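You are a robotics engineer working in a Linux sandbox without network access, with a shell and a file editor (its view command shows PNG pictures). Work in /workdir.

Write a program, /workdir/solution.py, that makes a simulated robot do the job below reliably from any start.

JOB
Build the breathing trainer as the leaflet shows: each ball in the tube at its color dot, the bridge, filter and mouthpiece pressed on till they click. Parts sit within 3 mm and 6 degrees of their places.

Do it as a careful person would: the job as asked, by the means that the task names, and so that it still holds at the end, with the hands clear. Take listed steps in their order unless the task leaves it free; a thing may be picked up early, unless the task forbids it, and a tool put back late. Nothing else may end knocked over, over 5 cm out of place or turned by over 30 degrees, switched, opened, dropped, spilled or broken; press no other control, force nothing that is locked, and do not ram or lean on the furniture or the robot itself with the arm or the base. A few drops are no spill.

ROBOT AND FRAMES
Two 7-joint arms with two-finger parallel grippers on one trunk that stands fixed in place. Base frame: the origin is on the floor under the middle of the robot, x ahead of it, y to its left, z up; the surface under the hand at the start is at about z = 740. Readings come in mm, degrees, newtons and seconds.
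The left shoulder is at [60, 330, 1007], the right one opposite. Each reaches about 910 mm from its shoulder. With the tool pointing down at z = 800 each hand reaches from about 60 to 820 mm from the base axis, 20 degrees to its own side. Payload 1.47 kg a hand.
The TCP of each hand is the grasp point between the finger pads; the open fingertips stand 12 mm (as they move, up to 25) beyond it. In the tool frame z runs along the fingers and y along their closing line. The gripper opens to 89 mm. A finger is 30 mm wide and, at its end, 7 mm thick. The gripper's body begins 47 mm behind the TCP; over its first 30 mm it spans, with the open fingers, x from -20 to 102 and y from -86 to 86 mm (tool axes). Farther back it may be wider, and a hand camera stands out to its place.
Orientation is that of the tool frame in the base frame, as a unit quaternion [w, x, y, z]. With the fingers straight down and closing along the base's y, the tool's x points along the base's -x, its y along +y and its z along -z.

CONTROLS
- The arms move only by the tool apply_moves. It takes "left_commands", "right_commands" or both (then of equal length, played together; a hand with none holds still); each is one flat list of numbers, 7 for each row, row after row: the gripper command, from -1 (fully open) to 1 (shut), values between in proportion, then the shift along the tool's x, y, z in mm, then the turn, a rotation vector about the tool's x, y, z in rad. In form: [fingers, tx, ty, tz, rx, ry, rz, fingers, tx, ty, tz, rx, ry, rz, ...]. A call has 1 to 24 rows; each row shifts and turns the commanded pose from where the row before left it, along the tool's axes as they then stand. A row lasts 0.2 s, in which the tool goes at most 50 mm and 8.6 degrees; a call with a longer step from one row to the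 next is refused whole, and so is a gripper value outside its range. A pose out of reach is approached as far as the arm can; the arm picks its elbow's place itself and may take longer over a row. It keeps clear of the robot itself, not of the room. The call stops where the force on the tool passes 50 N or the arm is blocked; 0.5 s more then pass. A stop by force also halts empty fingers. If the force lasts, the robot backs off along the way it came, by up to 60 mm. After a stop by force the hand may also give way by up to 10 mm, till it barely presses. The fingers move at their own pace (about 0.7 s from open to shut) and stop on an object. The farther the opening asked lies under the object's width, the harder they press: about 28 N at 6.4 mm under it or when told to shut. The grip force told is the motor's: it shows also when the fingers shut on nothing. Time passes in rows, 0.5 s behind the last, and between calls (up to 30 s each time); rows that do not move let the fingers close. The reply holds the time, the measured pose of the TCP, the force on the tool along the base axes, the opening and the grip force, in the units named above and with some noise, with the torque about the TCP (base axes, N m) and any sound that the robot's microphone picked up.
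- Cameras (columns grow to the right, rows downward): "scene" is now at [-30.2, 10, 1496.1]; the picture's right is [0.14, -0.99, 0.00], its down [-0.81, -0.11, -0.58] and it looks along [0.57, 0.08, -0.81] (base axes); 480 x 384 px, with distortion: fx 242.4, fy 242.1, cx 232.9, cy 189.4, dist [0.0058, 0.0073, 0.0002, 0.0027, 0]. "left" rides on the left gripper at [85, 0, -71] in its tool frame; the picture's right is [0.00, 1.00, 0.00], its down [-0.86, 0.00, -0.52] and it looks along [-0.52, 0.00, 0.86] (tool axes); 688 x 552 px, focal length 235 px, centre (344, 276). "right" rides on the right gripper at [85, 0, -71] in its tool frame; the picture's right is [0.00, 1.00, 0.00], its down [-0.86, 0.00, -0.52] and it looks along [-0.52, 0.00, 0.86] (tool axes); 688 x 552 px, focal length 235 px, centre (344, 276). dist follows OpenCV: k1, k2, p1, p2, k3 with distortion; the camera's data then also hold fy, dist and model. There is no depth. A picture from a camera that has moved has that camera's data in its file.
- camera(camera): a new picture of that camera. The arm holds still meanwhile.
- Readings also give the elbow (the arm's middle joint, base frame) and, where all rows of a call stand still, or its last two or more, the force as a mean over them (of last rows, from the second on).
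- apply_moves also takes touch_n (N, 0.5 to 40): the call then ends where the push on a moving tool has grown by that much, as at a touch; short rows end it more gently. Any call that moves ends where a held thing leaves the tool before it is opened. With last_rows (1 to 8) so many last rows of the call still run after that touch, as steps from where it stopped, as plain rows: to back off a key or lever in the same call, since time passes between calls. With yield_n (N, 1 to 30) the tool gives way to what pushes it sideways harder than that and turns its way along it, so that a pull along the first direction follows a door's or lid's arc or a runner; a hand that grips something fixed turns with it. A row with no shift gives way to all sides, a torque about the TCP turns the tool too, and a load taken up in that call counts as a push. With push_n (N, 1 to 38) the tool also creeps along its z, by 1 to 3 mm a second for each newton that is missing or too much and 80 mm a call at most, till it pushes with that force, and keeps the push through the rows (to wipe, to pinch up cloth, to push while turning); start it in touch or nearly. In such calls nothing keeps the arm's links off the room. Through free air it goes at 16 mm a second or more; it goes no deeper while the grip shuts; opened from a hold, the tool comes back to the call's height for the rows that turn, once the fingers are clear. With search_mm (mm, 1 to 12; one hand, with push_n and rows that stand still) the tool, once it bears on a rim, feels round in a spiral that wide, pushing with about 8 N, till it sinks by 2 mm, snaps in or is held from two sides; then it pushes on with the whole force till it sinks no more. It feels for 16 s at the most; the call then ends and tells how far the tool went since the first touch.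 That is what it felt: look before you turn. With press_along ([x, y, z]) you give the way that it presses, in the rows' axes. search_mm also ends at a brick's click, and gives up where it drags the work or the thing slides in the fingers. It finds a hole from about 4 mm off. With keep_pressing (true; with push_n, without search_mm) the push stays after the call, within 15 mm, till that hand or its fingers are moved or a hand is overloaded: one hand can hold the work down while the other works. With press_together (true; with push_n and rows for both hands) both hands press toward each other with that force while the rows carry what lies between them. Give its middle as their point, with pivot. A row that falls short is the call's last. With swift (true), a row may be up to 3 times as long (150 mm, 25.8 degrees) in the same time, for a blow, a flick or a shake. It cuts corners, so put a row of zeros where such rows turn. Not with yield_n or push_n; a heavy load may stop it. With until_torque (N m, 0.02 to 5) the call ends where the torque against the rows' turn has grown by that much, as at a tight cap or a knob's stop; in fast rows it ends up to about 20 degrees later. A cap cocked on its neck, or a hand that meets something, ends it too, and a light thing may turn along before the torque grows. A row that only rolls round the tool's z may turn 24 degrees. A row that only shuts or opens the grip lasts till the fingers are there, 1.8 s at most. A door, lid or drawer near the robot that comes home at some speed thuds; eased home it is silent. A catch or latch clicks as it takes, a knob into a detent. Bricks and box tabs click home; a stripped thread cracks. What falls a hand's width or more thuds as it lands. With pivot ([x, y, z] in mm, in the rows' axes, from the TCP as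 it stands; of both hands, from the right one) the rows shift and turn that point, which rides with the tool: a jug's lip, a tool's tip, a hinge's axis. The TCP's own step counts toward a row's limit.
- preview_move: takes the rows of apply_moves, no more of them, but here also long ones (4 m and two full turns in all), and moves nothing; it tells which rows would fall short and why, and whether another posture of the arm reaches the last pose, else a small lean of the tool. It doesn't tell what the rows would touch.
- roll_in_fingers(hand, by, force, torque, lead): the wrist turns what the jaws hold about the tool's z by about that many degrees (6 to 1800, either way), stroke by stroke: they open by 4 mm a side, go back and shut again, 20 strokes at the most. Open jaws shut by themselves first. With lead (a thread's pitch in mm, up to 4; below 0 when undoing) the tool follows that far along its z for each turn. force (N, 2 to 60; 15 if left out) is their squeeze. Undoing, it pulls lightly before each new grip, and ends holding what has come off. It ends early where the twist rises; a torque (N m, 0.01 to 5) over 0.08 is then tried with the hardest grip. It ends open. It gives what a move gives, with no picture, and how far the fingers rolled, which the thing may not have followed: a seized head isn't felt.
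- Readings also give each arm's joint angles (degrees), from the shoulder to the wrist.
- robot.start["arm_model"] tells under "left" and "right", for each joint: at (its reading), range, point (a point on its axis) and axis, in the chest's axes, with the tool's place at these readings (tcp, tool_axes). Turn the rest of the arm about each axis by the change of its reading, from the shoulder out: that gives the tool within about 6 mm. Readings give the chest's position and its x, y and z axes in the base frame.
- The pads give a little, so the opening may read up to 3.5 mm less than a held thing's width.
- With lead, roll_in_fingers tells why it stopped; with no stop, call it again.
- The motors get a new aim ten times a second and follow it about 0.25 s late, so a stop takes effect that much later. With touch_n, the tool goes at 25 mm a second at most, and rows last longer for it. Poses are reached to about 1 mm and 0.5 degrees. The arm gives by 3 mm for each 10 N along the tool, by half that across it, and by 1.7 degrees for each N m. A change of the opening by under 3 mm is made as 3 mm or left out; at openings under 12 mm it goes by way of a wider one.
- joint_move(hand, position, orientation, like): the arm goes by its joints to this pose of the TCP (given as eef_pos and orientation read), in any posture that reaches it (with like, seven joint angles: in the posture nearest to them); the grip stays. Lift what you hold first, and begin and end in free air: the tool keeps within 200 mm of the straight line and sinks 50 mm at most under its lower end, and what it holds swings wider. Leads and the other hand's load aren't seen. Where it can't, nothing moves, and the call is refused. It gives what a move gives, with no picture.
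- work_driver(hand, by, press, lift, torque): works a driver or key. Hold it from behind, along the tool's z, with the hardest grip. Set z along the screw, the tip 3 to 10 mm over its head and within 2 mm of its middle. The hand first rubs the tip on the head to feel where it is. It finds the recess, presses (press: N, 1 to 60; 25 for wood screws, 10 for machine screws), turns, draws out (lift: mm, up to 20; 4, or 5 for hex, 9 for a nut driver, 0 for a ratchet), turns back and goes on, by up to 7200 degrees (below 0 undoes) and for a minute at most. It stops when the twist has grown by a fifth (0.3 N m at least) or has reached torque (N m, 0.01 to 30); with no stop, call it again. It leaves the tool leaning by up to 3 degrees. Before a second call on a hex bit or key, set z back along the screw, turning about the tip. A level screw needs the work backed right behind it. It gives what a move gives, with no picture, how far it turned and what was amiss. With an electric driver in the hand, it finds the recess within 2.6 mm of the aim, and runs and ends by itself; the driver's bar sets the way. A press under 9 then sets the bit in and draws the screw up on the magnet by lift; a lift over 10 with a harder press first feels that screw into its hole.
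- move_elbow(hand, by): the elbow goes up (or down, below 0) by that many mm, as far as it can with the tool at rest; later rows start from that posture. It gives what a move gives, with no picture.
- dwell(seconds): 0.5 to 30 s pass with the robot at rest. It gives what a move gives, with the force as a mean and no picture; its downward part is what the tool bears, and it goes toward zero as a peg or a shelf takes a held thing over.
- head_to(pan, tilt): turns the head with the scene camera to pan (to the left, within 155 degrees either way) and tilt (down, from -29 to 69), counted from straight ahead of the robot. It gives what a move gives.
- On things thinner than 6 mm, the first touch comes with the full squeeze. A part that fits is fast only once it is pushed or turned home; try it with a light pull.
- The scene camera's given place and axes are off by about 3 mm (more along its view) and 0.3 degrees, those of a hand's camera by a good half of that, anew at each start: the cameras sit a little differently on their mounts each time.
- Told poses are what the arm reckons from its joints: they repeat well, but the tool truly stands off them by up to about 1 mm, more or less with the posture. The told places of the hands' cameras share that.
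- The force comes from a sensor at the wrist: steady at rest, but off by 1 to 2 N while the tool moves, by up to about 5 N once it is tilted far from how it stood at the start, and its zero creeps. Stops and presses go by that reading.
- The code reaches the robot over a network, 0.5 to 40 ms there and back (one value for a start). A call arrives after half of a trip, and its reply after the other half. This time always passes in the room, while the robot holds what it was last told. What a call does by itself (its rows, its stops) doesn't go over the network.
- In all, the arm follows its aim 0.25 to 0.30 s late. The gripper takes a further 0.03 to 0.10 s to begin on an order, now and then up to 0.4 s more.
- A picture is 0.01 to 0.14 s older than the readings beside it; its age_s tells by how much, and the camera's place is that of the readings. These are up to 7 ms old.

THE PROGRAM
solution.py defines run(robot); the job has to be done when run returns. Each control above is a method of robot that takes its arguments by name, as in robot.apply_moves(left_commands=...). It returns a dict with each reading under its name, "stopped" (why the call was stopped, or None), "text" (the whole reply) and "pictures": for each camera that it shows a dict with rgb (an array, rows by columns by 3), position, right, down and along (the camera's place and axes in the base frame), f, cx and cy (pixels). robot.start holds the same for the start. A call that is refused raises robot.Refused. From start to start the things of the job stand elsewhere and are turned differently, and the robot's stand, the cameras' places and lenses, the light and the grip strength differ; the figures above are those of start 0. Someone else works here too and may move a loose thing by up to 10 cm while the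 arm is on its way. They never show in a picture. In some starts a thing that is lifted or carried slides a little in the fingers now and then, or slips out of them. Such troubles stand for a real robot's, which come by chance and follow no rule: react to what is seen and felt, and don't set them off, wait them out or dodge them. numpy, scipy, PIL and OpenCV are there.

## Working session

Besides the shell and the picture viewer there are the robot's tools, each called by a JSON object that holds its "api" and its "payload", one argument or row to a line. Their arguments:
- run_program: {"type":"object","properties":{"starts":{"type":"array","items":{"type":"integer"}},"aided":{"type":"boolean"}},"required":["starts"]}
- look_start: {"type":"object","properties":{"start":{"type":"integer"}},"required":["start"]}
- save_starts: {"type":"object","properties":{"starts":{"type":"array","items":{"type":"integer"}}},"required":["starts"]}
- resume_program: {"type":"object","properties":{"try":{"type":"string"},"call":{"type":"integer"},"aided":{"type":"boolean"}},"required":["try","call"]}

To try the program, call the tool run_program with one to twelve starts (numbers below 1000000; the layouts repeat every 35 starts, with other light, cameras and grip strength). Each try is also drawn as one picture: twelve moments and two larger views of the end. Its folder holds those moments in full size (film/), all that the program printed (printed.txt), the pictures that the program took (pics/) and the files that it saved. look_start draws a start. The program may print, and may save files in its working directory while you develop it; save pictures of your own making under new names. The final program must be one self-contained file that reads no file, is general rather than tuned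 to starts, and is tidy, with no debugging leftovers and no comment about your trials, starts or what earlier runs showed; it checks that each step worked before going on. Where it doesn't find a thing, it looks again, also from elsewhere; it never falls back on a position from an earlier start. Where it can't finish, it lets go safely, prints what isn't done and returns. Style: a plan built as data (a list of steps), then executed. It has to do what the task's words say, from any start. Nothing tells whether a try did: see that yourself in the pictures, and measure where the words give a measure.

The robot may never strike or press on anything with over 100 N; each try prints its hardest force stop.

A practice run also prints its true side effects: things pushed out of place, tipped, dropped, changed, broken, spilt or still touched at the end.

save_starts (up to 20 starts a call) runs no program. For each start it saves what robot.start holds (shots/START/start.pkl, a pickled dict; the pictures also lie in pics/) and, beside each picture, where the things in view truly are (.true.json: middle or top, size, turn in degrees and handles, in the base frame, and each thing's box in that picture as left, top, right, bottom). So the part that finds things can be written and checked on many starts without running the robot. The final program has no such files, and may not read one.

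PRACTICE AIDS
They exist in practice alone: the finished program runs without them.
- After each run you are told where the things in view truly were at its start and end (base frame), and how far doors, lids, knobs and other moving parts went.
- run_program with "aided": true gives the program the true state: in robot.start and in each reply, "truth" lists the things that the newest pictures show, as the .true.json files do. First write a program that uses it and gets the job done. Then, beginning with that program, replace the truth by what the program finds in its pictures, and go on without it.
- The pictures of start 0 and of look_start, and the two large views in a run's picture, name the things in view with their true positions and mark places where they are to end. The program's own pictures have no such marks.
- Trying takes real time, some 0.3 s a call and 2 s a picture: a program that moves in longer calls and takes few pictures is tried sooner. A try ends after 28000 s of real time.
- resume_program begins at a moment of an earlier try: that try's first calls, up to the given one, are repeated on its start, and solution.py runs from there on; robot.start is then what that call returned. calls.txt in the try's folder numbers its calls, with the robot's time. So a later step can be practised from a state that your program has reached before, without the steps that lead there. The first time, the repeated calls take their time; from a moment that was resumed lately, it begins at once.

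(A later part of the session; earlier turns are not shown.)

```bash
cd /workdir && cat dev/p7_job.py | tail -n +341
```

```text
        self.tried.append(grasp.pose)
        self.descend(grasp.pose, slack=3)
        if not self.shut_on(grasp):
            arm.move(arm.aim.shifted(3 * UP))      # the fingertips may have caught the ring that a ball sits in
            if not self.shut_on(grasp):
                raise Setback(f'the fingers missed the {thing.name}')
        self.scene.forget(frame)
        off = grasp.pose.frame.to_local(arm.tool.origin) * (1, 0, 1)
        self.load = Load(thing, Frame(grasp.held.origin - off, grasp.held.axes), grasp.contact, arm.width)
        arm.move(arm.aim.shifted(18 * UP), shift=9)

    def check_grip(self):
        if self.arm.width < 8:
            raise Setback(f'the {self.load.thing.name} has slipped out')

    def gauge_load(self, view):
        """Measure how the part sits in the fingers now, nearly as before or slid; tell whether it shows."""
        self.check_grip()
        load, tool = self.load, self.arm.asked
        if load.thing.shape.spherical:
            return True
        body = load.held.to_world(load.thing.body)
        view.hide(tool.to_world(body[abs(body[:, 1]) < load.width / 2 - 1]), clear=1)
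        near, slid = (fit(load.thing.shape.drawing(), [view], tool.times(load.held),
                          (across, 0.3, down, 0.4, swing, 6 * (load.thing is MOUTHPIECE)),
                          turn(tool.yaw), load.held.to_local(load.contact))
                      for across, down, swing in ((1.5, 0.3, 1.2), (0.6, 5, 3.6)))
        match = slid if slid.score > max(1.15 * near.score + 0.02, 0.25) else near
        dbg('in hand', load.thing.name, 'foot off', (match.frame.origin - tool.times(load.held).origin) @ turn(tool.yaw), 'turn', Rotation.from_matrix(match.frame.axes @ tool.times(load.held).axes.T).as_rotvec(degrees=True) @ turn(tool.yaw), 'score', near.score, slid.score, 'w', self.arm.width, 'SLID' * (match is slid))
        if match.score < 0.12:
            return False
        self.load = load._replace(held=tool.inverse().times(match.frame))
        view.hide(match.frame.to_world(load.thing.body))
        return True

    def ease(self):
        """Take the load off the tool by asking it to be where it is."""
        self.arm.rest()
        self.arm.play([self.arm.aim._replace(point=self.arm.tool.origin)] * 2, 5)
        dbg('eased', self.arm.reading('force'))

    def let_go(self, gap):
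        """Open the fingers a little and rise clear."""
        self.arm.set_fingers(min(self.arm.width + 2 * gap, FULL_OPENING))
        self.load = None
        self.arm.move(self.arm.aim.shifted(30 * UP), shift=10)

    def choose_spot(self, upright):
        """A free spot for the middle of the held part, and the tool's pose there."""
        arm, thing, held, terrain = self.arm, self.load.thing, self.load.held, self.terrain()
        spots = lattice(self.scene.board.origin, np.subtract(BOARD_HALF, 35), 20, BOARD_Z).reshape(-1, 3)
        options = []
        for spot, yaw in product(spots[terrain.depths(spots, 30) < 1], range(0, 360, 30)):
            middle = spot + thing.rests[not upright].height * UP
            pose = arm.posed(*carrying(held, thing.middle, middle, yaw, upright))
            wrist = np.linalg.norm(pose.frame.to_world((0, 0, -250)) - arm.shoulder)
            cost = arm.strain(pose) + abs(wrist - 430) / 50 + np.linalg.norm(pose.point - arm.aim.point) / 150
            in_the_way = abs(self.scene.base.to_local(spot)[1] - 10) < 130
            crowded = sum(terrain.depths(spot, margin) > 1 for margin in (45, 60, 90))
            options.append((cost + 2 * crowded + 12 * in_the_way, middle, pose))
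        points = np.vstack([hand_points(self.load.width + 28), held.to_world(thing.body[::9])])
        options = [(cost + terrain.risk(arm.bulk(pose.shifted(3 * UP), points)), middle, pose)
                   for cost, middle, pose in sorted(options, key=lambda option: option[0])[:400]]
        for cost, middle, pose in sorted(options, key=lambda option: option[0])[:120:3]:
            then = grasps(arm, thing, pose.frame.times(held), terrain)[:1] if not upright else []
            if cost < 100 and (upright or then and then[0].cost < 25 and arm.reaches(then[0].pose)):
                if arm.reaches(*self.route(arm, pose, arm.width), pose):
                    dbg('spot', upright, middle, pose.yaw, pose.tilt, cost)
                    return middle, pose
        raise Setback(f'no room to put the {thing.name} down')

    def put_down(self):
        """Put the held part on a free spot of the board, upright if the grasp allows; give its frame."""
        arm, thing = self.arm, self.load.thing
        upright = not thing.waists or can_stand(self.load.held, self.load.width)
        middle, pose = self.choose_spot(upright)
        self.travel(pose.shifted(20 * UP))
        if upright and thing.waists and self.gauge_load(self.look()):
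            pose = carrying(self.load.held, thing.middle, middle, pose.yaw)
            arm.move(pose.at_height(arm.aim.point[2]))
        self.scene.ground.cover(middle)
        self.descend(pose.shifted(8 * UP))
        arm.feel(pose.shifted(-10 * UP), 3, shift=2)
        dbg('down', arm.tool.origin - pose.point, arm.reading('force'))
        self.check_grip()
        self.ease()
        frame = pose.frame.times(self.load.held)
        frame = Frame(middle - thing.middle, turn(frame.yaw)) if upright else frame
        self.scene.loose.append((thing, frame))
        self.let_go(14)
        return frame

    # ---- bringing a part home

    def placing(self, step, yaw, height):
        """The tool pose that holds the part over its seat with its origin at this height."""
        base, held = self.scene.base, self.load.held
        foot = base.to_world((*step.seat[:2], height))
        pose = self.arm.posed(*carrying(held, (0, 0, 0), foot, base.yaw + yaw))
        askew = wrap(pose.frame.times(held).yaw - base.yaw, 180) if step.thing.square else 0
        return carrying(held, (0, 0, 0), foot, pose.yaw - askew)

    def choose_stance(self, step):
        terrain, costs = self.terrain(), []
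        for yaw, offset in step.stances:
            lookout = self.placing(step, yaw, step.entry).shifted(self.scene.base.axes @ offset)
            points = np.vstack([lookout.frame.to_world(self.moving_points(self.arm.width)),
                                self.placing(step, yaw, step.seat[2]).frame.to_world(hand_points(self.arm.width))])
            costs.append(self.arm.strain(lookout) + 1.5 * len(costs) + terrain.risk(points))
        dbg('stance', costs)
        return step.stances[np.argmin(costs)]

    def line_up(self, step):
        """Carry the part to just over its seat, measuring both on the way; give the tool's yaw."""
        arm, scene = self.arm, self.scene
        yaw, (*aside, above) = self.choose_stance(step)
        height = max(step.entry + above, COLUMN_Z + 14)
        for _ in range(4):
            before, held = scene.seat(step), self.load.held
            lookout = self.placing(step, yaw, height).shifted(scene.base.axes @ (*aside, 0))
            if np.linalg.norm((lookout.point - arm.aim.point)[:2]) > 8:
                self.travel(lookout)
            self.descend(lookout)
            view = self.look()
            if not self.gauge_load(view):
                raise Setback(f'the {step.thing.name} does not show in the fingers')
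            scene.find_seat(step, view)
            if max(np.linalg.norm(scene.seat(step).origin - before.origin),
                   np.linalg.norm(self.load.held.origin - held.origin)) < 7:
                if height == step.entry + above:
                    arm.move(self.placing(step, yaw, height), shift=12)
                    return yaw
                height = step.entry + above
        raise Setback('things keep shifting')

    def push(self, zero, lowest, most):
        """Push down harder and harder, giving way sideways, till something clicks,
        the TCP is that low or the force that high."""
        arm = self.arm
        force = arm.reading('force') - zero
        while 'snap' not in arm.sounds and force[2] < most and arm.tool.origin[2] > lowest:
            goal = arm.aim.shifted(vec(*(force / self.STIFFNESS)[:2], -1.5 if force[2] > most - 10 else -2.5))
            if arm.play([goal] * 3, 5):
                break
            force = arm.reading('force') - zero
            dbg('push', arm.tool.origin[2] - lowest, force, arm.sounds)

    def thread(self, step, yaw, force):
        """Lower the part past the rim of what takes it, feeling round the aim if need be.
        Give the tool's pose with the part seated, and the force's reading in free air."""
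        arm = self.arm
        over, seated = (self.placing(step, yaw, height) for height in (step.entry + 3, step.seat[2]))
        inside = seated.point[2] + step.entry - step.seat[2] - step.sinks
        self.descend(over)
        zero, arm.sounds = arm.rest(), ''
        nudges = [vec(0, 0, 0)] + [turn(angle) @ (radius, 0, 0) for radius, count in ((1.5, 6), (3, 8))
                                   for angle in np.arange(count) * 360 / count + yaw]
        for nudge in nudges:
            if nudge.any():
                arm.play([arm.aim.at_height(over.point[2]), over.shifted(nudge)], 5)
            arm.feel(seated.shifted(nudge - 3 * UP), 3.5, shift=2)
            dbg('thread', nudge, 'short', arm.tool.origin[2] - seated.point[2], 'off', (arm.tool.origin - seated.point)[:2], 'F', arm.reading('force') - zero, arm.sounds)
            self.push(zero, inside, force)
            self.check_grip()
            if arm.tool.origin[2] <= inside:
                return seated, zero
            if arm.tool.origin[2] > over.point[2] - 0.5:      # higher than the rim: it has tipped in the fingers
                break
        raise Setback(f'the {step.thing.name} does not go in')

    def set_in(self, step, yaw):
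        self.thread(step, yaw, 4)
        self.ease()
        self.let_go(6)

    def drop_in(self, step, yaw):
        self.descend(self.placing(step, yaw, step.entry))
        self.arm.rest()
        self.check_grip()
        self.let_go(5)

    def press_on(self, step, yaw):
        """Press the part on while holding it; if it slides in the fingers, with their tips."""
        arm = self.arm
        seated, zero = self.thread(step, yaw, 9)
        self.push(zero, seated.point[2] - 5, self.HARDEST_PRESS)
        self.ease()
        top = arm.tool.times(self.load.held).to_world(step.thing.length * UP)
        self.let_go(3.5 if step.thing is MOUTHPIECE else 5)
        if 'snap' not in arm.sounds:
            top[2] = self.scene.seat(step).origin[2] + step.thing.length
            touch = seated._replace(point=top - seated.frame.axes @ (0, 0, fingertip_reach(0)))
            arm.move(arm.aim.at_height(max(arm.aim.point[2], touch.point[2] + 20)))
            arm.set_fingers(0)
            self.descend(touch.shifted(14 * UP))
            zero = arm.rest()
            arm.feel(touch.shifted(-4 * UP), 4, shift=2)
            self.push(zero, touch.point[2] - 5, self.HARDEST_PRESS)
            self.ease()
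            arm.move(arm.aim.shifted(30 * UP), shift=10)
        if 'snap' not in arm.sounds:
            raise Setback(f'the {step.thing.name} did not click')

    def confirm(self, step):
        """See that the part sits where it belongs; give its frame."""
        for view in self.views_of_base():
            frame = self.scene.seated(step, view)
            if frame:
                return frame
        self.scene.done.remove(step)
        raise Setback(f'the {step.thing.name} is not in its place')

    def straighten(self, frame, askew):
        """Take hold of the seated mouthpiece where it stands askew, and twist it into line with the base."""
        arm, grip = self.arm, self.TWISTING_GRIP
        point = frame.to_world((grip.height + fingertip_reach(grip.width) - grip.bite) * UP)
        pose = arm.posed(point, self.scene.base.yaw + askew)
        arm.set_fingers(grip.width + 14)
        self.travel(pose.shifted(HOVER * UP))
        self.descend(pose)
        arm.set_fingers(0)
        dbg('twist', arm.width, arm.reading('force'), arm.reading('moment'))
        arm.move(pose._replace(yaw=pose.yaw - askew))
        dbg('twisted', arm.width, arm.reading('force'), arm.reading('moment'), arm.tool.yaw - pose.yaw)
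        self.ease()
        self.let_go(6)

    def stand_up(self, thing, frame):
        """Get a part upright, by way of a better place if need be; give its frame."""
        for _ in range(3):
            if thing.lies(frame):
                self.pick(thing, frame, self.scene.board.origin)
                frame = self.put_down()
                self.park()     # this also undoes a flip of the wrist
        if thing.lies(frame):
            raise Setback(f'the {thing.name} will not stand')
        return frame

    def steady_parts(self):
        """Stand up what lies on its side, before it rolls away."""
        for thing, frame in list(self.scene.loose):
            self.stand_up(thing, frame)

    def fetch(self, step):
        thing, scene = step.thing, self.scene
        parts = [frame for other, frame in scene.loose if other is thing]
        if not parts:
            raise Setback(f'the {thing.name} is not to be seen')
        frame = min(parts, key=lambda frame: 5 * frame.lean + np.linalg.norm(frame.origin - scene.base.origin))
        self.pick(thing, self.stand_up(thing, frame), scene.base.to_world((*step.seat[:2], 150)))

    def carry_out(self, step):
        if step not in self.scene.done:
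            self.fetch(step)
            getattr(self, step.action)(step, self.line_up(step))
            self.scene.done.append(step)
        for _ in range(3):
            frame = self.confirm(step)
            askew = wrap(frame.yaw - self.scene.base.yaw, 180)
            if step.thing is not MOUTHPIECE or abs(askew) < 3.5:
                return
            self.straighten(frame, askew)
        raise Setback(f'the {step.thing.name} stays askew')

    # ---- going through the plan

    def recover(self):
        """Get the hand empty and clear after a setback."""
        arm = self.arm
        arm.play([arm.aim.shifted(25 * UP)], 10)
        for _ in range(2):
            if self.load and arm.width < 8:
                self.load = None
            if self.load:
                with suppress(Setback):
                    self.put_down()
        if self.load:
            arm.feel(arm.aim.at_height(TABLE_Z), 4)
            self.let_go(8)

    def persist(self, name, action, tries=6):
        """Try something, looking over the table anew after each setback; tell whether it worked."""
        for _ in range(tries):
            try:
                if self.unsure and self.scene:
                    self.survey()
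                action()
                return True
            except (Setback, self.robot.Refused) as setback:
                print(f'{name}: {setback}')
                dbg('SETBACK', setback)
                self.unsure = True
            with suppress(Setback, self.robot.Refused):
                self.recover()
        return False

    def prepare(self):
        self.scene = None
        self.scene = self.overview()
        self.survey()
        self.scene.plan = make_plan(self.scene.dot_colours())

    def run(self):
        if not self.persist('finding the kit', self.prepare):
            print('not done: all of it')
            return
        self.persist('standing parts up', self.steady_parts, 3)
        steps = list(self.scene.plan)
        while steps and self.persist(steps[0].name, partial(self.carry_out, steps[0])):
            del steps[0]
        with suppress(Setback, self.robot.Refused):
            self.park()
        for step in steps:
            print('not done:', step.name)


def run(robot):
    Job(robot).run()
```

```bash
cd /workdir && cat dev/p2_vision.py
```

```text
# ------------------------------------------------------------------ pictures

Colour = namedtuple('Colour', 'hue spread faint full strongest', defaults=(9,))
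COLOURS = {
    'red': Colour(-151, 22, 0.35, 0.8),
    'yellow': Colour(156, 13, 0.35, 0.7),
    'green': Colour(90, 25, 0.2, 0.55),
    'blue': Colour(-16, 28, 0.12, 0.35),
    'teal': Colour(9, 15, 0.08, 0.24, 0.8),
}
SHARP, SOFT = 0.0, 1.8      # blur of the cues in pixels: for measuring, for searching


def ramp(value, low, high):
    return np.clip((value - low) / (high - low), 0, 1)


def blur(image, sigma):
    return cv2.GaussianBlur(image, (0, 0), sigma) if sigma else image


def slope(image, dx, dy):
    return cv2.Sobel(image, -1, dx, dy, scale=1 / 8 if dx + dy == 1 else 1 / 4)


def without_cast(rgb):
    """The picture with its greys made grey."""
    rgb = rgb.astype(np.float32)
    top = rgb.max(2)
    greys = rgb[(top > 60) & (top < 250) & (rgb.min(2) > 0.6 * top)]
    if not len(greys):
        return rgb
    return rgb / np.median(greys / greys.mean(1, keepdims=True), axis=0)


class View:
    """A picture, the frame of its camera (x right, y down) and maps of cues drawn from it.

    A plain cue tells how well a pixel fits a colour. The cues 'edge' and 'line' have
    a direction, kept as the cosine and sine of twice the angle of their normal.
    """

    def __init__(self, picture, origin):
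        self.camera = Frame(np.asarray(origin, float), np.array(
            [picture['right'], picture['down'], picture['along']], float).T)
        self.focal = vec(picture['f'], picture.get('fy', picture['f']))
        self.centre = vec(picture['cx'], picture['cy']) - 0.5
        rgb = picture['rgb']
        if 'dist' in picture:
            lens = np.diag([*self.focal, 1])
            lens[:2, 2] = self.centre
            rgb = cv2.undistort(rgb, lens, np.array(picture['dist'], float))
        self.rgb = without_cast(rgb)
        self.clear = np.ones(rgb.shape[:2], np.float32)
        self.maps = {}

    def pixels(self, seen):
        """Pixels of points given in the camera's frame."""
        uv = seen[..., :2] / np.maximum(seen[..., 2:], 1) * self.focal + self.centre
        return np.clip(uv, -1e4, 1e4).astype(np.float32)

    def project(self, points):
        return self.pixels(self.camera.to_local(points))

    def hull(self, points):
        return cv2.convexHull(self.project(points).round().astype(np.int32))

    def hide(self, points, clear=0):
        """Leave out what lies behind the hull of these points, or take it in again."""
        hull = self.hull(points)
        cv2.fillConvexPoly(self.clear, hull, clear)
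        cv2.polylines(self.clear, [hull], True, clear, 5)

    @staticmethod
    def sample(image, uv):
        flat = uv.reshape(-1, 2)
        rows = np.concatenate([flat, np.zeros((-len(flat) % 1024, 2), np.float32)])
        values = cv2.remap(image, rows.reshape(-1, 1024, 2), None, cv2.INTER_LINEAR)
        return values.reshape(len(rows), -1)[:len(flat)].reshape(uv.shape[:-1] + image.shape[2:])

    def cue(self, name, sigma=SHARP):
        if (name, sigma) not in self.maps:
            if sigma:
                image = blur(self.cue(name), sigma)
                image = image * sigma if image.ndim == 3 else image
            elif name in COLOURS:
                image = self._colour(COLOURS[name])
            else:
                image = getattr(self, '_' + name)()
            self.maps[name, sigma] = image.astype(np.float32)
        return self.maps[name, sigma]

    def _chroma(self):
        red, green, blue = cv2.split(blur(self.rgb, 0.6))
        grey = (red + green + blue) / 3 + 8
        return np.dstack([(blue - red) / grey, 1.15 * (green - (red + blue) / 2) / grey])

    def _tint(self):
        return np.linalg.norm(self.cue('chroma'), axis=2)

    def _light(self):
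        return np.log(self.rgb.mean(2) + 12)

    def _colour(self, colour):
        chroma = self.cue('chroma')
        off = wrap(np.degrees(np.arctan2(chroma[..., 1], chroma[..., 0])) - colour.hue)
        tint = self.cue('tint')
        strength = ramp(tint, colour.faint, colour.full) - ramp(tint, colour.strongest, colour.strongest + 0.2)
        return strength * np.exp(-(off / colour.spread) ** 4)

    def _warm(self):
        return self.cue('red') + self.cue('yellow') + self.cue('green')

    def _white(self):
        light = self.cue('light')
        return ramp(light - blur(light, 14), -0.1, 0.2) * ramp(self.cue('tint'), 0.25, 0.15)

    def _black(self):
        return ramp(self.rgb.max(2), 110, 50)

    def _busy(self):
        """Where the picture shows anything but bare table or board."""
        light = blur(self.cue('light'), 1.0)
        detail = abs(light - blur(light, 2.0))
        rough = (detail > 0.008 + 3 * np.median(detail)).astype(np.uint8)
        rough = cv2.morphologyEx(rough, cv2.MORPH_CLOSE, cv2.getStructuringElement(cv2.MORPH_ELLIPSE, (13, 13)))
        return np.maximum(rough, self.cue('tint') > 0.25)

    def _edge(self):
        image = blur(self.rgb, 0.6)
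        gx, gy = slope(image, 1, 0), slope(image, 0, 1)
        xx, yy, xy = (gx * gx).mean(2), (gy * gy).mean(2), (gx * gy).mean(2)
        return self._levelled(xx - yy, 2 * xy, xx + yy, 4.0 ** 2)

    def _line(self, width=1.0):
        image = blur(self.cue('light'), 0.7 * width)
        xx, yy, xy = slope(image, 2, 0), slope(image, 0, 2), slope(image, 1, 1)
        spread = np.hypot(xx - yy, 2 * xy) + 1e-6
        flank = np.hypot(slope(image, 1, 0), slope(image, 0, 1)) / width
        trough = np.clip(np.minimum(xx + yy, spread) - 0.5 * flank, 0, None)
        return self._levelled((xx - yy) / spread * trough, 2 * xy / spread * trough, trough, 0.03 / width ** 2)

    def _band(self):
        return self._line(2.5)

    @staticmethod
    def _levelled(cosine, sine, strength, noise):
        """Scale a directed cue so that faint and strong marks count nearly alike."""
        level = blur(cv2.dilate(strength, np.ones((5, 5), np.uint8)), 1.5) + noise
        return np.dstack([cosine / level, sine / level])


# ------------------------------------------------------------------ shapes and their matching

Marks = namedtuple('Marks', 'cue weight points tangents faces radii')


def marks(cue, weight, points, tangents=0, faces=0, radii=0):
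    """Points of a thing where a cue should show (or, with a weight below 0, should not).

    A point shows when one of its two faces looks at the camera. One with radii lies on
    an axis and is swung out to the outline of the oval with these radii round it.
    """
    points = np.array(points, float).reshape(-1, 3)
    n = len(points)
    return Marks(cue, np.full(n, weight / n), points, np.zeros((n, 3)) + tangents,
                 np.zeros((n, 2, 3)) + faces, np.zeros((n, 2)) + radii)


def rim_faces(out, show):
    """The two faces by which a rim shows; out is the normal of its wall."""
    level = np.zeros_like(out)
    return np.stack({'always': (level, level),
                     'near': (out, out),
                     'far': (-out, -out),
                     'top': (out, level + UP),
                     'bottom': (out, level - UP),
                     'hole': (level + UP, level + UP),
                     'overhung': (out - 0.9 * UP, out - 0.9 * UP),
                     'recessed': (out + 0.7 * UP, out + 0.7 * UP)}[show], -2)


def ring(cue, weight, radius, z, show='always', at=(0, 0), count=20):
    """A circle or an oval round z."""
    angle = (np.arange(count) + 0.5) * 2 * np.pi / count
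    out = np.stack([np.cos(angle), np.sin(angle), 0 * angle], 1)
    scale = np.append(np.zeros(2) + radius, 0)
    return marks(cue, weight, out * scale + (*at, z), np.cross(UP, out) * scale, rim_faces(out, show))


def flanks(cue, weight, radius, low, high, at=(0, 0), count=6):
    """The two outlines of a round or oval wall."""
    points = [(*at, z) for z in np.linspace(low, high, count) for _ in range(2)]
    return marks(cue, weight, points, UP, radii=np.tile([[1], [-1]], (count, 1)) * radius)


def stroke(cue, weight, start, end, count=6, faces=0):
    return marks(cue, weight, np.linspace(start, end, count), vec(*end) - start, faces)


def outline(cue, weight, half, z, show='always', gap=14):
    """The four sides of a rectangle round z."""
    sides = []
    for out in np.array([(1, 0, 0), (0, 1, 0), (-1, 0, 0), (0, -1, 0)], float):
        middle, reach = out * (*half, 0) + z * UP, np.cross(UP, out) * (*half, 0) * 0.85
        count = max(4, round(2 * np.linalg.norm(reach) / gap))
        sides.append(stroke(cue, weight / 4, middle - reach, middle + reach, count, rim_faces(out, show)))
    return sides


class Shape:
    """All the marks of a thing. A spherical one turns its z to whichever camera sees it."""

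    def __init__(self, *groups, spherical=False):
        self.groups, self.spherical = groups, spherical
        self.cues = np.concatenate([[g.cue] * len(g.points) for g in groups])
        self.weight, self.points, self.tangents, self.faces, self.radii = (
            np.concatenate(column).astype(np.float32) for column in list(zip(*groups))[1:])

    def drawing(self):
        """The shape without its colours, which do not show in the shade of the fingers."""
        return Shape(*(g for g in self.groups if g.cue in ('edge', 'line', 'band')), spherical=self.spherical)

    def placed(self, view, origins, axes):
        """Pixels, directions and visibility of the marks, for each of many placings."""
        if self.spherical:
            z = unit(view.camera.origin - origins)
            x = unit(np.cross(view.camera.axes[:, 1], z))
            axes = np.stack([x, np.cross(z, x), z], -1)
        eye = np.einsum('ni,nij->nj', view.camera.origin - origins, axes).astype(np.float32)
        points = np.tile(self.points, (len(eye), 1, 1))
        shown = np.ones(points.shape[:2], bool)
        swung = self.radii[:, 0] != 0
        if swung.any():
            radii = self.radii[swung]
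            toward = (eye[:, None, :2] - self.points[swung, :2]) / abs(radii)
            far = np.linalg.norm(toward, axis=-1, keepdims=True).clip(1, None)
            aside = toward[..., ::-1] * (-1, 1) * np.sign(radii) * np.sqrt(far ** 2 - 1)
            points[:, swung, :2] += (toward + aside) / far ** 2 * abs(radii)
            shown[:, swung] = far[..., 0] > 1.5
        facing = [eye @ f.T >= (f * self.points).sum(1) for f in self.faces.swapaxes(0, 1)]
        to_camera = (axes.swapaxes(1, 2) @ view.camera.axes).astype(np.float32)
        seen = points @ to_camera + view.camera.to_local(origins).astype(np.float32)[:, None]
        along = self.tangents @ to_camera
        run = along[..., :2] * seen[..., 2:] - seen[..., :2] * along[..., 2:]
        uv = view.pixels(seen)
        return uv, run, (shown & (facing[0] | facing[1])) * view.sample(view.clear, uv)

    def evidence(self, view, origins, axes, sigma):
        """What speaks for each placing in one view, and the most that could; glimpses count less."""
        uv, run, shown = self.placed(view, origins, axes)
        answer = np.zeros(shown.shape, np.float32)
        for cue in set(self.cues):
            own = self.cues == cue
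            value = view.sample(view.cue(cue, sigma), uv[:, own])
            if value.ndim == 3:
                x, y = run[:, own, 0], run[:, own, 1]
                value = (value[..., 0] * (y * y - x * x) - value[..., 1] * 2 * x * y) / (x * x + y * y + 1e-6)
            answer[:, own] = value
        most = shown @ self.weight.clip(0, None)
        return np.array([(answer * shown) @ self.weight, most]) * ramp(most, 0.1, 0.6)

    def score(self, views, origins, axes, sigma=SHARP):
        """How well the views show the thing at each placing: 0 not at all, 1 perfectly."""
        return np.concatenate([
            self.verdict([self.evidence(view, origins[i:i + 4000], axes[i:i + 4000], sigma) for view in views])
            for i in range(0, len(origins), 4000)])

    def rate(self, views, frame):
        """The score of one placing, allowing for the views to disagree a little."""
        slack = np.array(list(product(np.linspace(-1.6, 1.6, 5), repeat=2)))
        axes = np.tile(frame.axes, (len(slack), 1, 1))
        tables = [self.evidence(view, frame.origin + slack @ view.camera.axes.T[:2], axes, SHARP) for view in views]
        return float(self.verdict([table[:, table[0].argmax()] for table in tables]))

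    @staticmethod
    def verdict(evidence):
        got, most = np.sum(evidence, axis=0)
        return got / np.maximum(most + 0.05, 0.75 * min(len(evidence), 2))


Match = namedtuple('Match', 'frame score')


def fit(shape, views, guess, leeway, axes=np.eye(3), pivot=(0, 0, 0), trust=0.004, rough=True):
    """Improve a guess by sampling ever closer round the best placings.

    leeway holds how far the guess may be off: three shifts along the given axes and
    three turns about them, at the thing's point pivot. trust draws the fit to the guess.
    """
    leeway = np.array(leeway, float)
    free = leeway > 0
    hub = guess.to_world(pivot)

    def placings(samples):
        steps = np.zeros((len(samples), 6))
        steps[:, free] = samples * leeway[free]
        turned = Rotation.from_rotvec(steps[:, 3:] @ axes.T, degrees=True).as_matrix() @ guess.axes
        return hub + steps[:, :3] @ axes.T - turned @ vec(*pivot), turned

    chance = np.random.default_rng(0)
    mean, spread = np.zeros(free.sum()), np.eye(free.sum())
    for sigma in [SOFT] * 4 * rough + [SHARP] * (4 + len(mean)):
        samples = chance.multivariate_normal(mean, spread, 50 * len(mean))
        samples[0] = mean
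        merit = shape.score(views, *placings(samples), sigma) - trust * (samples ** 2).sum(1)
        best = samples[np.argsort(-merit)[:7 * len(mean)]]
        shares = np.linspace(1, 0.2, len(best))
        mean = np.average(best, axis=0, weights=shares)
        spread = 0.8 * np.cov(best.T, aweights=shares).reshape(spread.shape) + 0.2 * spread
    frame = Frame(*(each[0] for each in placings(mean[None])))
    return Match(frame, shape.rate(views, frame))
```

```bash
cd /workdir && cat dev/p3_shapes.py dev/p4_ground.py
```

```text
# ------------------------------------------------------------------ the robot's hand

FULL_OPENING = 88.7
CAMERA_MOUNT = Frame(vec(85, 0, -71), turn(0, -31.1) @ turn(90))


def fingertip_reach(opening):
    """How far the fingertips stand beyond the TCP."""
    return math.sqrt(55 ** 2 - (opening / 2 - 8.9) ** 2) - 30.0


def block(first, second, gap=7):
    """Points that fill the body between two rectangles (z, x from, x to, y from, y to)."""
    points = []
    for z, *sides in np.linspace(first, second, 2 + int(abs(first[0] - second[0]) / gap)):
        xs, ys = (np.linspace(a, b, 2 + int(abs(b - a) / gap)) for a, b in (sides[:2], sides[2:]))
        points += [(x, y, z) for x in xs for y in ys]
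    return np.array(points)


@lru_cache
def hand_blocks(opening):
    """The hand in the tool frame: what its camera sees of it, and the rest."""
    tip, pad = fingertip_reach(opening), opening / 2
    finger = [block((tip, -15, 15, pad, pad + 8), (tip - 37, -15, 15, pad, pad + 8), 4),
              block((tip - 15, -13, 13, pad + 7, pad + 14), (tip - 48, -13, 13, pad + 7, pad + 14)),
              block((tip - 42, -18, 18, pad + 4, pad + 17), (-70, -18, 18, pad + 4, pad + 42))]
    in_sight = finger + [part * (1, -1, 1) for part in finger]
    in_sight.append(block((-47, -20, 20, -52, 52), (-80, -30, 30, -52, 52), 10))
    return in_sight, [block((-80, -58, 35, -52, 52), (-150, -58, 40, -45, 45), 14),
                      block((-150, -48, 48, -48, 48), (-290, -55, 55, -55, 55), 24),
                      block((-74, 85, 102, -25, 25), (-97, 30, 113, -25, 25), 10)]


def open_fingers():
    """The outlines of the fully open fingers, by which a hand's camera is gauged."""
    groups = []
    for side in (1, -1):
        pad = side * FULL_OPENING / 2
        groups += [
            stroke('edge', 0.12, (15, pad + side * 3, 10.65), (15, pad + side * 6.5, 10.65), 4),
            stroke('edge', 0.1, (15, pad + side * 8.2, 9), (15, pad + side * 8.2, -1)),
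            stroke('edge', 0.1, (12, pad, 9.4), (-11, pad, 9.4)),
            stroke('edge', 0.1, (-13.15, pad, 6), (-13.15, pad, -18)),
            stroke('black', 0.1, (15, pad + side * 4, 7), (15, pad + side * 4, -18))]
    return Shape(*groups)


FINGERS = open_fingers()


# ------------------------------------------------------------------ the kit

TABLE_Z, BOARD_Z = 740.0, 749.0
BOARD_HALF = (135, 260)
DOT_X, SOCKET_X = -10, 20           # in the base's frame: x away from its front, y to its left
SLOTS = (17, -17, -51)              # y of the three dots and sockets, from the column on
COLUMN, PORT = (20, 51), (-24, 51)
PLATE_HALF, PLATE_Z, SOCKET_Z, PORT_Z, COLUMN_Z = (44, 76), 15.5, 24.0, 28.5, 121.0
BALL_COLOURS = ('red', 'yellow', 'green')
LEAFLET_HALF, LEAFLET_RISE, LEAFLET_LEAN = 210, 306, 30


def base_shape():
    groups = [*outline('edge', 0.16, (43.7, 75.5), 14.7, 'far'), *outline('blue', 0.15, (39, 71), PLATE_Z, gap=25),
              *outline('blue', -0.25, (54, 86), 0, 'near', gap=25),
              ring('edge', 0.06, 7.5, PORT_Z, at=PORT, count=12), flanks('blue', 0.08, 9, 50, 115, COLUMN)]
    for y in SLOTS:
        groups += [ring('edge', 0.13, 5.8, PLATE_Z, at=(DOT_X, y), count=16),
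                   ring('warm', 0.07, 2.5, PLATE_Z, at=(DOT_X, y), count=4),
                   ring('edge', 0.03, 15.25, SOCKET_Z, at=(SOCKET_X, y), count=12)]
    return Shape(*groups)


def tube_shape():
    return Shape(ring('line', 0.1, 14, 2, count=24), ring('edge', 0.12, 14, 0.3, count=24),
                 ring('line', 0.14, 14, 103, count=24), ring('edge', 0.18, 14, 104.7, count=24),
                 ring('band', 0.1, 14, 103, count=16), flanks('band', 0.07, 12.5, 8, 97, count=8),
                 *[ring('line', 0.05, 14, z, count=12) for z in (26.25, 52.5, 78.75)],
                 flanks('edge', 0.22, 14.15, 8, 97, count=8),
                 flanks('edge', -0.08, 14.2, -34, -16, count=3), flanks('edge', -0.08, 14.2, 121, 139, count=3))


def lying_tube_shape():
    return Shape(*[ring(cue, 0.13, 14, z, count=24) for cue in ('line', 'band') for z in (2, 103)],
                 *[ring('line', 0.09, 14, z, count=16) for z in (26.25, 52.5, 78.75)],
                 flanks('line', 0.07, 13.75, 8, 97, count=8), flanks('edge', 0.14, 14.2, 8, 97, count=8),
                 flanks('edge', -0.07, 14.2, -34, -16, count=3), flanks('edge', -0.07, 14.2, 121, 139, count=3))


def ball_shape(colour):
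    return Shape(ring('edge', 0.4, 11, 0), ring(colour, 0.3, 8.5, 0, count=10),
                 ring(colour, 0.3, 4, 0, count=5), ring(colour, -0.7, 14.5, 0, count=12), spherical=True)


def bridge_shape():
    return Shape(*outline('edge', 0.45, (16, 68), 18.8, 'far', 8), *outline('edge', 0.7, (16, 68), 11.5, 'near', 8),
                 *outline('edge', -0.25, (18.7, 70.7), 11.5, 'near', 8),
                 *outline('blue', 0.4, (11, 63), 19), *outline('blue', -0.5, (27, 79), 15))


def filter_shape():
    return Shape(ring('edge', 0.22, 23.2, 24.1, 'far', count=32),
                 *[ring('edge', 0.1, 23.1, z, 'near', count=32) for z in (16.1, 19, 20.9, 24.1)],
                 ring('edge', 0.2, 7.6, 39), flanks('edge', 0.06, 10.4, 28, 36, count=4),
                 ring('edge', 0.12, 10.4, 26, 'near'), ring('edge', 0.25, 13.5, 0, 'overhung'),
                 ring('white', 0.25, 18, 25, count=12), ring('white', -0.15, 31, 20, count=16))


def mouthpiece_shape():
    tip = (8.5, 13.6)
    return Shape(flanks('edge', 0.12, 14, 2, 15, count=4), flanks('edge', 0.14, 12.3, 24, 54),
                 flanks('edge', 0.12, tip, 62, 83, count=5),
                 ring('edge', 0.12, 13.7, 0.3, 'bottom'), ring('edge', 0.1, 13.7, 16.3, 'near'),
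                 ring('edge', 0.06, tip, 58.5, 'near'), ring('edge', 0.12, tip, 85.2, 'top'),
                 ring('edge', 0.16, (6.55, 10.2), 85.2, 'hole', count=24),
                 *[ring('teal', 0.12, 12.5 if z < 17 else 11, z, 'near', count=10) for z in (2, 12, 28, 44, 54)],
                 *[ring('teal', -0.17, 8, z, 'recessed', count=10) for z in (63, 72, 82)],
                 flanks('teal', -0.2, 18, 5, 52))


def board_shape():
    inner, outer = np.subtract(BOARD_HALF, 9), np.add(BOARD_HALF, 14)
    return Shape(*outline('edge', 0.5, BOARD_HALF, 0, gap=20), *outline('white', 0.5, outer, -5, gap=30),
                 *outline('white', -0.5, inner, 0, gap=30))


def leaflet_shape():
    """The leaflet by its blue prints; its origin is the middle of its lower edge."""
    def on_face(spots):
        return [(0, y, rise) for y, rise in spots] @ turn(0, LEAFLET_LEAN).T
    prints = [(y + dy, rise) for dy in (-22, 0, 22) for y, rise in (
        (150, 170), (50, 170), (-50, 170), (-148, 167), (150, 33), (50, 33), (-50, 44), (-150, 85))]
    gaps = [(y, rise) for y in (-200, -100, 0, 100, 200) for rise in (20, 80, 145, 215)]
    gaps += [(y, rise) for y in (-150, -50, 50, 150) for rise in (8, 140)]
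    return Shape(marks('blue', 1, on_face(prints + [(170, 210), (-60, 106), (-150, 230), (-175, 52)])),
                 marks('blue', -1, on_face(gaps)))


def rod(radius, low, high, at=(0, 0)):
    points = block((low, -radius, radius, -radius, radius), (high, -radius, radius, -radius, radius), 1.9)
    return points[np.hypot(*points[:, :2].T) <= radius + 0.3] + (*at, 0)


def slab(half, low, high):
    sides = (-half[0], half[0], -half[1], half[1])
    return block((low, *sides), (high, *sides), 1.9)


def sphere(radius):
    points = rod(radius, -radius, radius)
    return points[np.linalg.norm(points, axis=1) <= radius + 0.3]


def yaws(period, step):
    return tuple(range(-period // 2, period // 2, step))


# One way to rest: the looks and the pitch, how high the thing's middle then is, the yaws that
# look different, the leeway of a fit (along, across, up; roll, pitch, yaw), the least true score.
Rest = namedtuple('Rest', 'shape pitch height yaws leeway sure')
ROUND = (0,)

# One way to take an upright thing: its width there, the height of that place on it, how far
# from the fingertips that lies, and the tool's tilt.
Grip = namedtuple('Grip', 'width height bite tilt', defaults=(0,))


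@dataclass(frozen=True, eq=False)
class Thing:
    name: str
    rests: tuple            # the upright one first
    colour: str = None      # what its middle looks like
    length: float = 0
    body: np.ndarray = None
    grips: tuple = ()       # the best one first
    waists: tuple = ()      # where to take it when it lies: width, distance from its foot

    @property
    def square(self):
        """Whether its yaw matters; the fingers then close along its x."""
        return self.rests[0].yaws is not ROUND

    @property
    def shape(self):
        return self.rests[0].shape

    @property
    def middle(self):
        return vec(0, 0, self.length / 2)

    def rest_at(self, frame):
        return min(self.rests, key=lambda rest: abs(rest.pitch - frame.lean))

    def lies(self, frame):
        return self.rest_at(frame).pitch > 0

    def shown_by(self, match):
        return match.score > self.rest_at(match.frame).sure


BOARD = Thing('board', (Rest(board_shape(), 0, 9, yaws(40, 4), (8, 8, 0, 0, 0, 2), 0.3),))
LEAFLET = Thing('leaflet', (Rest(leaflet_shape(), 0, 0, yaws(90, 6), (8, 8, 0, 0, 0, 3), 0.45),))
BASE = Thing('base', (Rest(base_shape(), 0, 0, yaws(360, 12), (3, 3, 0, 0, 0, 2), 0.45),), 'blue',
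             body=np.vstack([slab(PLATE_HALF, 0, PLATE_Z), rod(14, 0, COLUMN_Z, COLUMN), rod(11, 0, PORT_Z, PORT),
                             *[rod(17, 0, SOCKET_Z, (SOCKET_X, y)) for y in SLOTS]]))
TUBE = Thing('tube', (Rest(tube_shape(), 0, 52.5, ROUND, (2, 2, 0, 0, 0, 0), 0.18),
                      Rest(lying_tube_shape(), 90, 14, yaws(180, 12), (2, 2, 2, 0, 2, 3), 0.22)),
             None, 105, rod(14, 0, 105), (Grip(28, 92, 13),), ((28, 55), (28, 72), (28, 88), (28, 25)))
BRIDGE = Thing('bridge', (Rest(bridge_shape(), 0, 10.5, yaws(180, 12), (3, 3, 0, 0, 0, 3), 0.5),),
               'blue', 21, slab((16, 68), 0, 21), (Grip(32, 15, 10),))
FILTER = Thing('filter', (Rest(filter_shape(), 0, 19.5, ROUND, (3, 3, 0, 0, 0, 0), 0.45),), None, 39,
               np.vstack([rod(13.5, 0, 15), rod(23, 15, 25), rod(11, 25, 39)]),
               (Grip(46, 20, 11.5, 22), Grip(22, 33.5, 4.5, 10)))
MOUTHPIECE = Thing('mouthpiece', (Rest(mouthpiece_shape(), 0, 42.5, yaws(180, 45), (2, 2, 0, 0, 0, 25), 0.35),
                                  Rest(mouthpiece_shape(), 90, 14, yaws(360, 15), (3, 3, 3, 45, 5, 5), 0.33)),
                   'teal', 85, np.vstack([rod(13.5, 0, 17), rod(12, 17, 85)]),
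                   (Grip(17, 72, 12),), ((24, 37), (24, 47), (27, 9)))
BALLS = {colour: Thing(f'{colour} ball', (Rest(ball_shape(colour), 0, 11, ROUND, (3, 3, 0, 0, 0, 0), 0.52),),
                       colour, 0, sphere(11), (Grip(22, 0, 8), Grip(22, 0, 5)))
         for colour in BALL_COLOURS}


def refit(thing, views, frame, scale=1.0):
    """Fit a resting thing anew, near where it was."""
    rest = thing.rest_at(frame)
    heading = bearing(frame.axes[:, 2]) if rest.pitch else frame.yaw
    return fit(rest.shape, views, frame, vec(*rest.leeway) * scale, turn(heading), thing.middle)


def locate(thing, views, frame):
    """Fit a resting thing whose place is known only roughly; a lying mouthpiece may point either way."""
    guesses = [frame]
    if thing is MOUTHPIECE and thing.lies(frame):
        guesses.append(frame.times(Frame(58 * UP, turn(0, 180))))
    return max((refit(thing, views, refit(thing, views, guess, 1.5).frame, 0.7) for guess in guesses),
               key=lambda match: match.score)


def search(thing, rest, views, spots, most=2):
    """The best separate matches of a thing that rests on one of these spots, best first."""
    hubs = spots.reshape(-1, 3) + rest.height * UP
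    if thing.colour:
        shown = [(view.sample(view.cue(thing.colour, SOFT), uv), view.sample(view.clear, uv))
                 for view in views for uv in [view.project(hubs)]]
        hubs = hubs[sum(fits * clear for fits, clear in shown) > 0.25 * sum(clear for _, clear in shown)]
    if not len(hubs):
        return []
    hubs, headings = np.repeat(hubs, len(rest.yaws), axis=0), np.tile(vec(*rest.yaws), len(hubs))
    chance = np.random.default_rng(0)
    for keep, jitter in ((60, 1.0), (30, 0.5), (most, 0.0)):
        angles = np.stack([np.full_like(headings, rest.pitch), headings], 1)
        axes = Rotation.from_euler('yz', angles, degrees=True).as_matrix()
        origins = hubs - axes @ thing.middle
        order, best = np.argsort(-rest.shape.score(views, origins, axes, SOFT)), []
        while len(order) and len(best) < keep:
            best.append(order[0])
            order = order[np.linalg.norm(hubs[order] - hubs[order[0]], axis=1) > (6 if jitter else 20)]
        steps = chance.normal(size=(len(best) * 60, 4)) * jitter * (*rest.leeway[:2], 0, rest.leeway[5])
        hubs, headings = np.repeat(hubs[best], 60, 0) + steps[:, :3], np.repeat(headings[best], 60) + steps[:, 3]
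    matches = [refit(thing, views, Frame(origins[i], axes[i])) for i in best]
    if rest.pitch:
        matches += [locate(thing, views, match.frame) for match in matches if match.score > 0.8 * rest.sure]
    return sorted(matches, key=lambda match: -match.score)


# ------------------------------------------------------------------ the table

def lattice(centre, half, step, z):
    xs, ys = (np.arange(c - h, c + h, step) for c, h in zip(centre, half))
    return np.stack(np.meshgrid(xs, ys, [z], indexing='ij'), -1)[:, :, 0].astype(float)


class Ground:
    """The table round the board as a grid of cells: its height, and where it was seen bare."""

    CELL = 2.0
    MIDDLE, HALF = (88, -75, 0), (290, 650)     # of the table's top, from the middle of the board

    def __init__(self, board, leaflet):
        self.floor = lattice(board.origin + self.MIDDLE, self.HALF, self.CELL, TABLE_Z)
        self.on_board = (abs(board.to_local(self.floor)[..., :2]) <= BOARD_HALF).all(-1)
        self.floor[self.on_board, 2] = BOARD_Z
        self.fixed = self.floor[..., 2].astype(np.float32)
        if leaflet:
            depth, across = np.moveaxis(leaflet.to_local(self.floor)[..., :2], -1, 0)
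            under = (depth > -2) & (depth < 200) & (abs(across) < LEAFLET_HALF + 4)
            rise = (depth + 5) / math.tan(math.radians(LEAFLET_LEAN))
            self.fixed[under] = TABLE_Z + rise[under].clip(0, 270)
        self.bare = np.zeros(self.fixed.shape, bool)

    def cells(self, points):
        index = np.rint((points[..., :2] - self.floor[0, 0, :2]) / self.CELL).astype(int)
        return tuple(np.moveaxis(index.clip(0, np.subtract(self.fixed.shape, 1)), -1, 0))

    def disc(self, radius):
        size = 2 * round(radius / self.CELL) + 1
        return cv2.getStructuringElement(cv2.MORPH_ELLIPSE, (size, size))

    def grown(self, cells, radius):
        return cv2.dilate(cells.astype(np.uint8), self.disc(radius)) > 0

    def learn(self, view, bodies=()):
        """Note where a view shows bare floor; from close by, the faces of the bodies would pass for it."""
        plain = view.clear * (1 - view.cue('busy'))
        for body in bodies:
            cv2.fillConvexPoly(plain, view.hull(body[::7]), 0)
        self.bare |= view.sample(plain, view.project(self.floor + 5 * UP)) > 0.7

    def cover(self, spot):
        self.bare &= np.linalg.norm(self.floor[..., :2] - spot[:2], axis=-1) > 12

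    def spots(self, step):
        """The places on the floor where something may be."""
        taken = self.grown(~self.bare, 4) & (self.fixed <= BOARD_Z)
        return self.floor[::step, ::step][taken[::step, ::step]]


class Terrain:
    """How high the known things stand on the ground, and how high unknown ones may."""

    PEG_HEIGHT, CUP_HEIGHT = 13, 36

    def __init__(self, ground, bodies, tallest_unseen, spared=None):
        self.ground, self.spreads = ground, {}
        known = ground.fixed.copy()
        for body in bodies:
            np.maximum.at(known, ground.cells(body), body[:, 2])
        unknown = ~ground.bare
        if spared is not None:
            own = np.zeros_like(unknown)
            own[ground.cells(spared)] = True
            unknown &= ~ground.grown(own, 5)
        unknown = cv2.morphologyEx(unknown.astype(np.uint8), cv2.MORPH_OPEN, ground.disc(4))
        clutter = np.where(ground.on_board, self.PEG_HEIGHT, self.CUP_HEIGHT).clip(tallest_unseen, None)
        guess = ground.floor[..., 2] + unknown * clutter
        self.heights = {True: known, False: np.maximum(known, guess).astype(np.float32)}

    def depths(self, points, margin, known=False):
        """How deep each point is under the top of whatever stands within the margin of it."""
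        if (margin, known) not in self.spreads:
            self.spreads[margin, known] = cv2.dilate(self.heights[known], self.ground.disc(margin))
        return self.spreads[margin, known][self.ground.cells(points)] - points[..., 2]

    def risk(self, points):
        """0 for points well clear of everything, over 100 for points in a known thing."""
        near = sum(weight * (self.depths(points, margin, True).max() > -1)
                   for margin, weight in ((0, 100), (2, 12), (4, 6), (8, 3), (14, 1)))
        return near + sum(weight * math.sqrt((self.depths(points, margin) > -1).sum())
                          for margin, weight in ((0, 1.5), (4, 0.5)))
```

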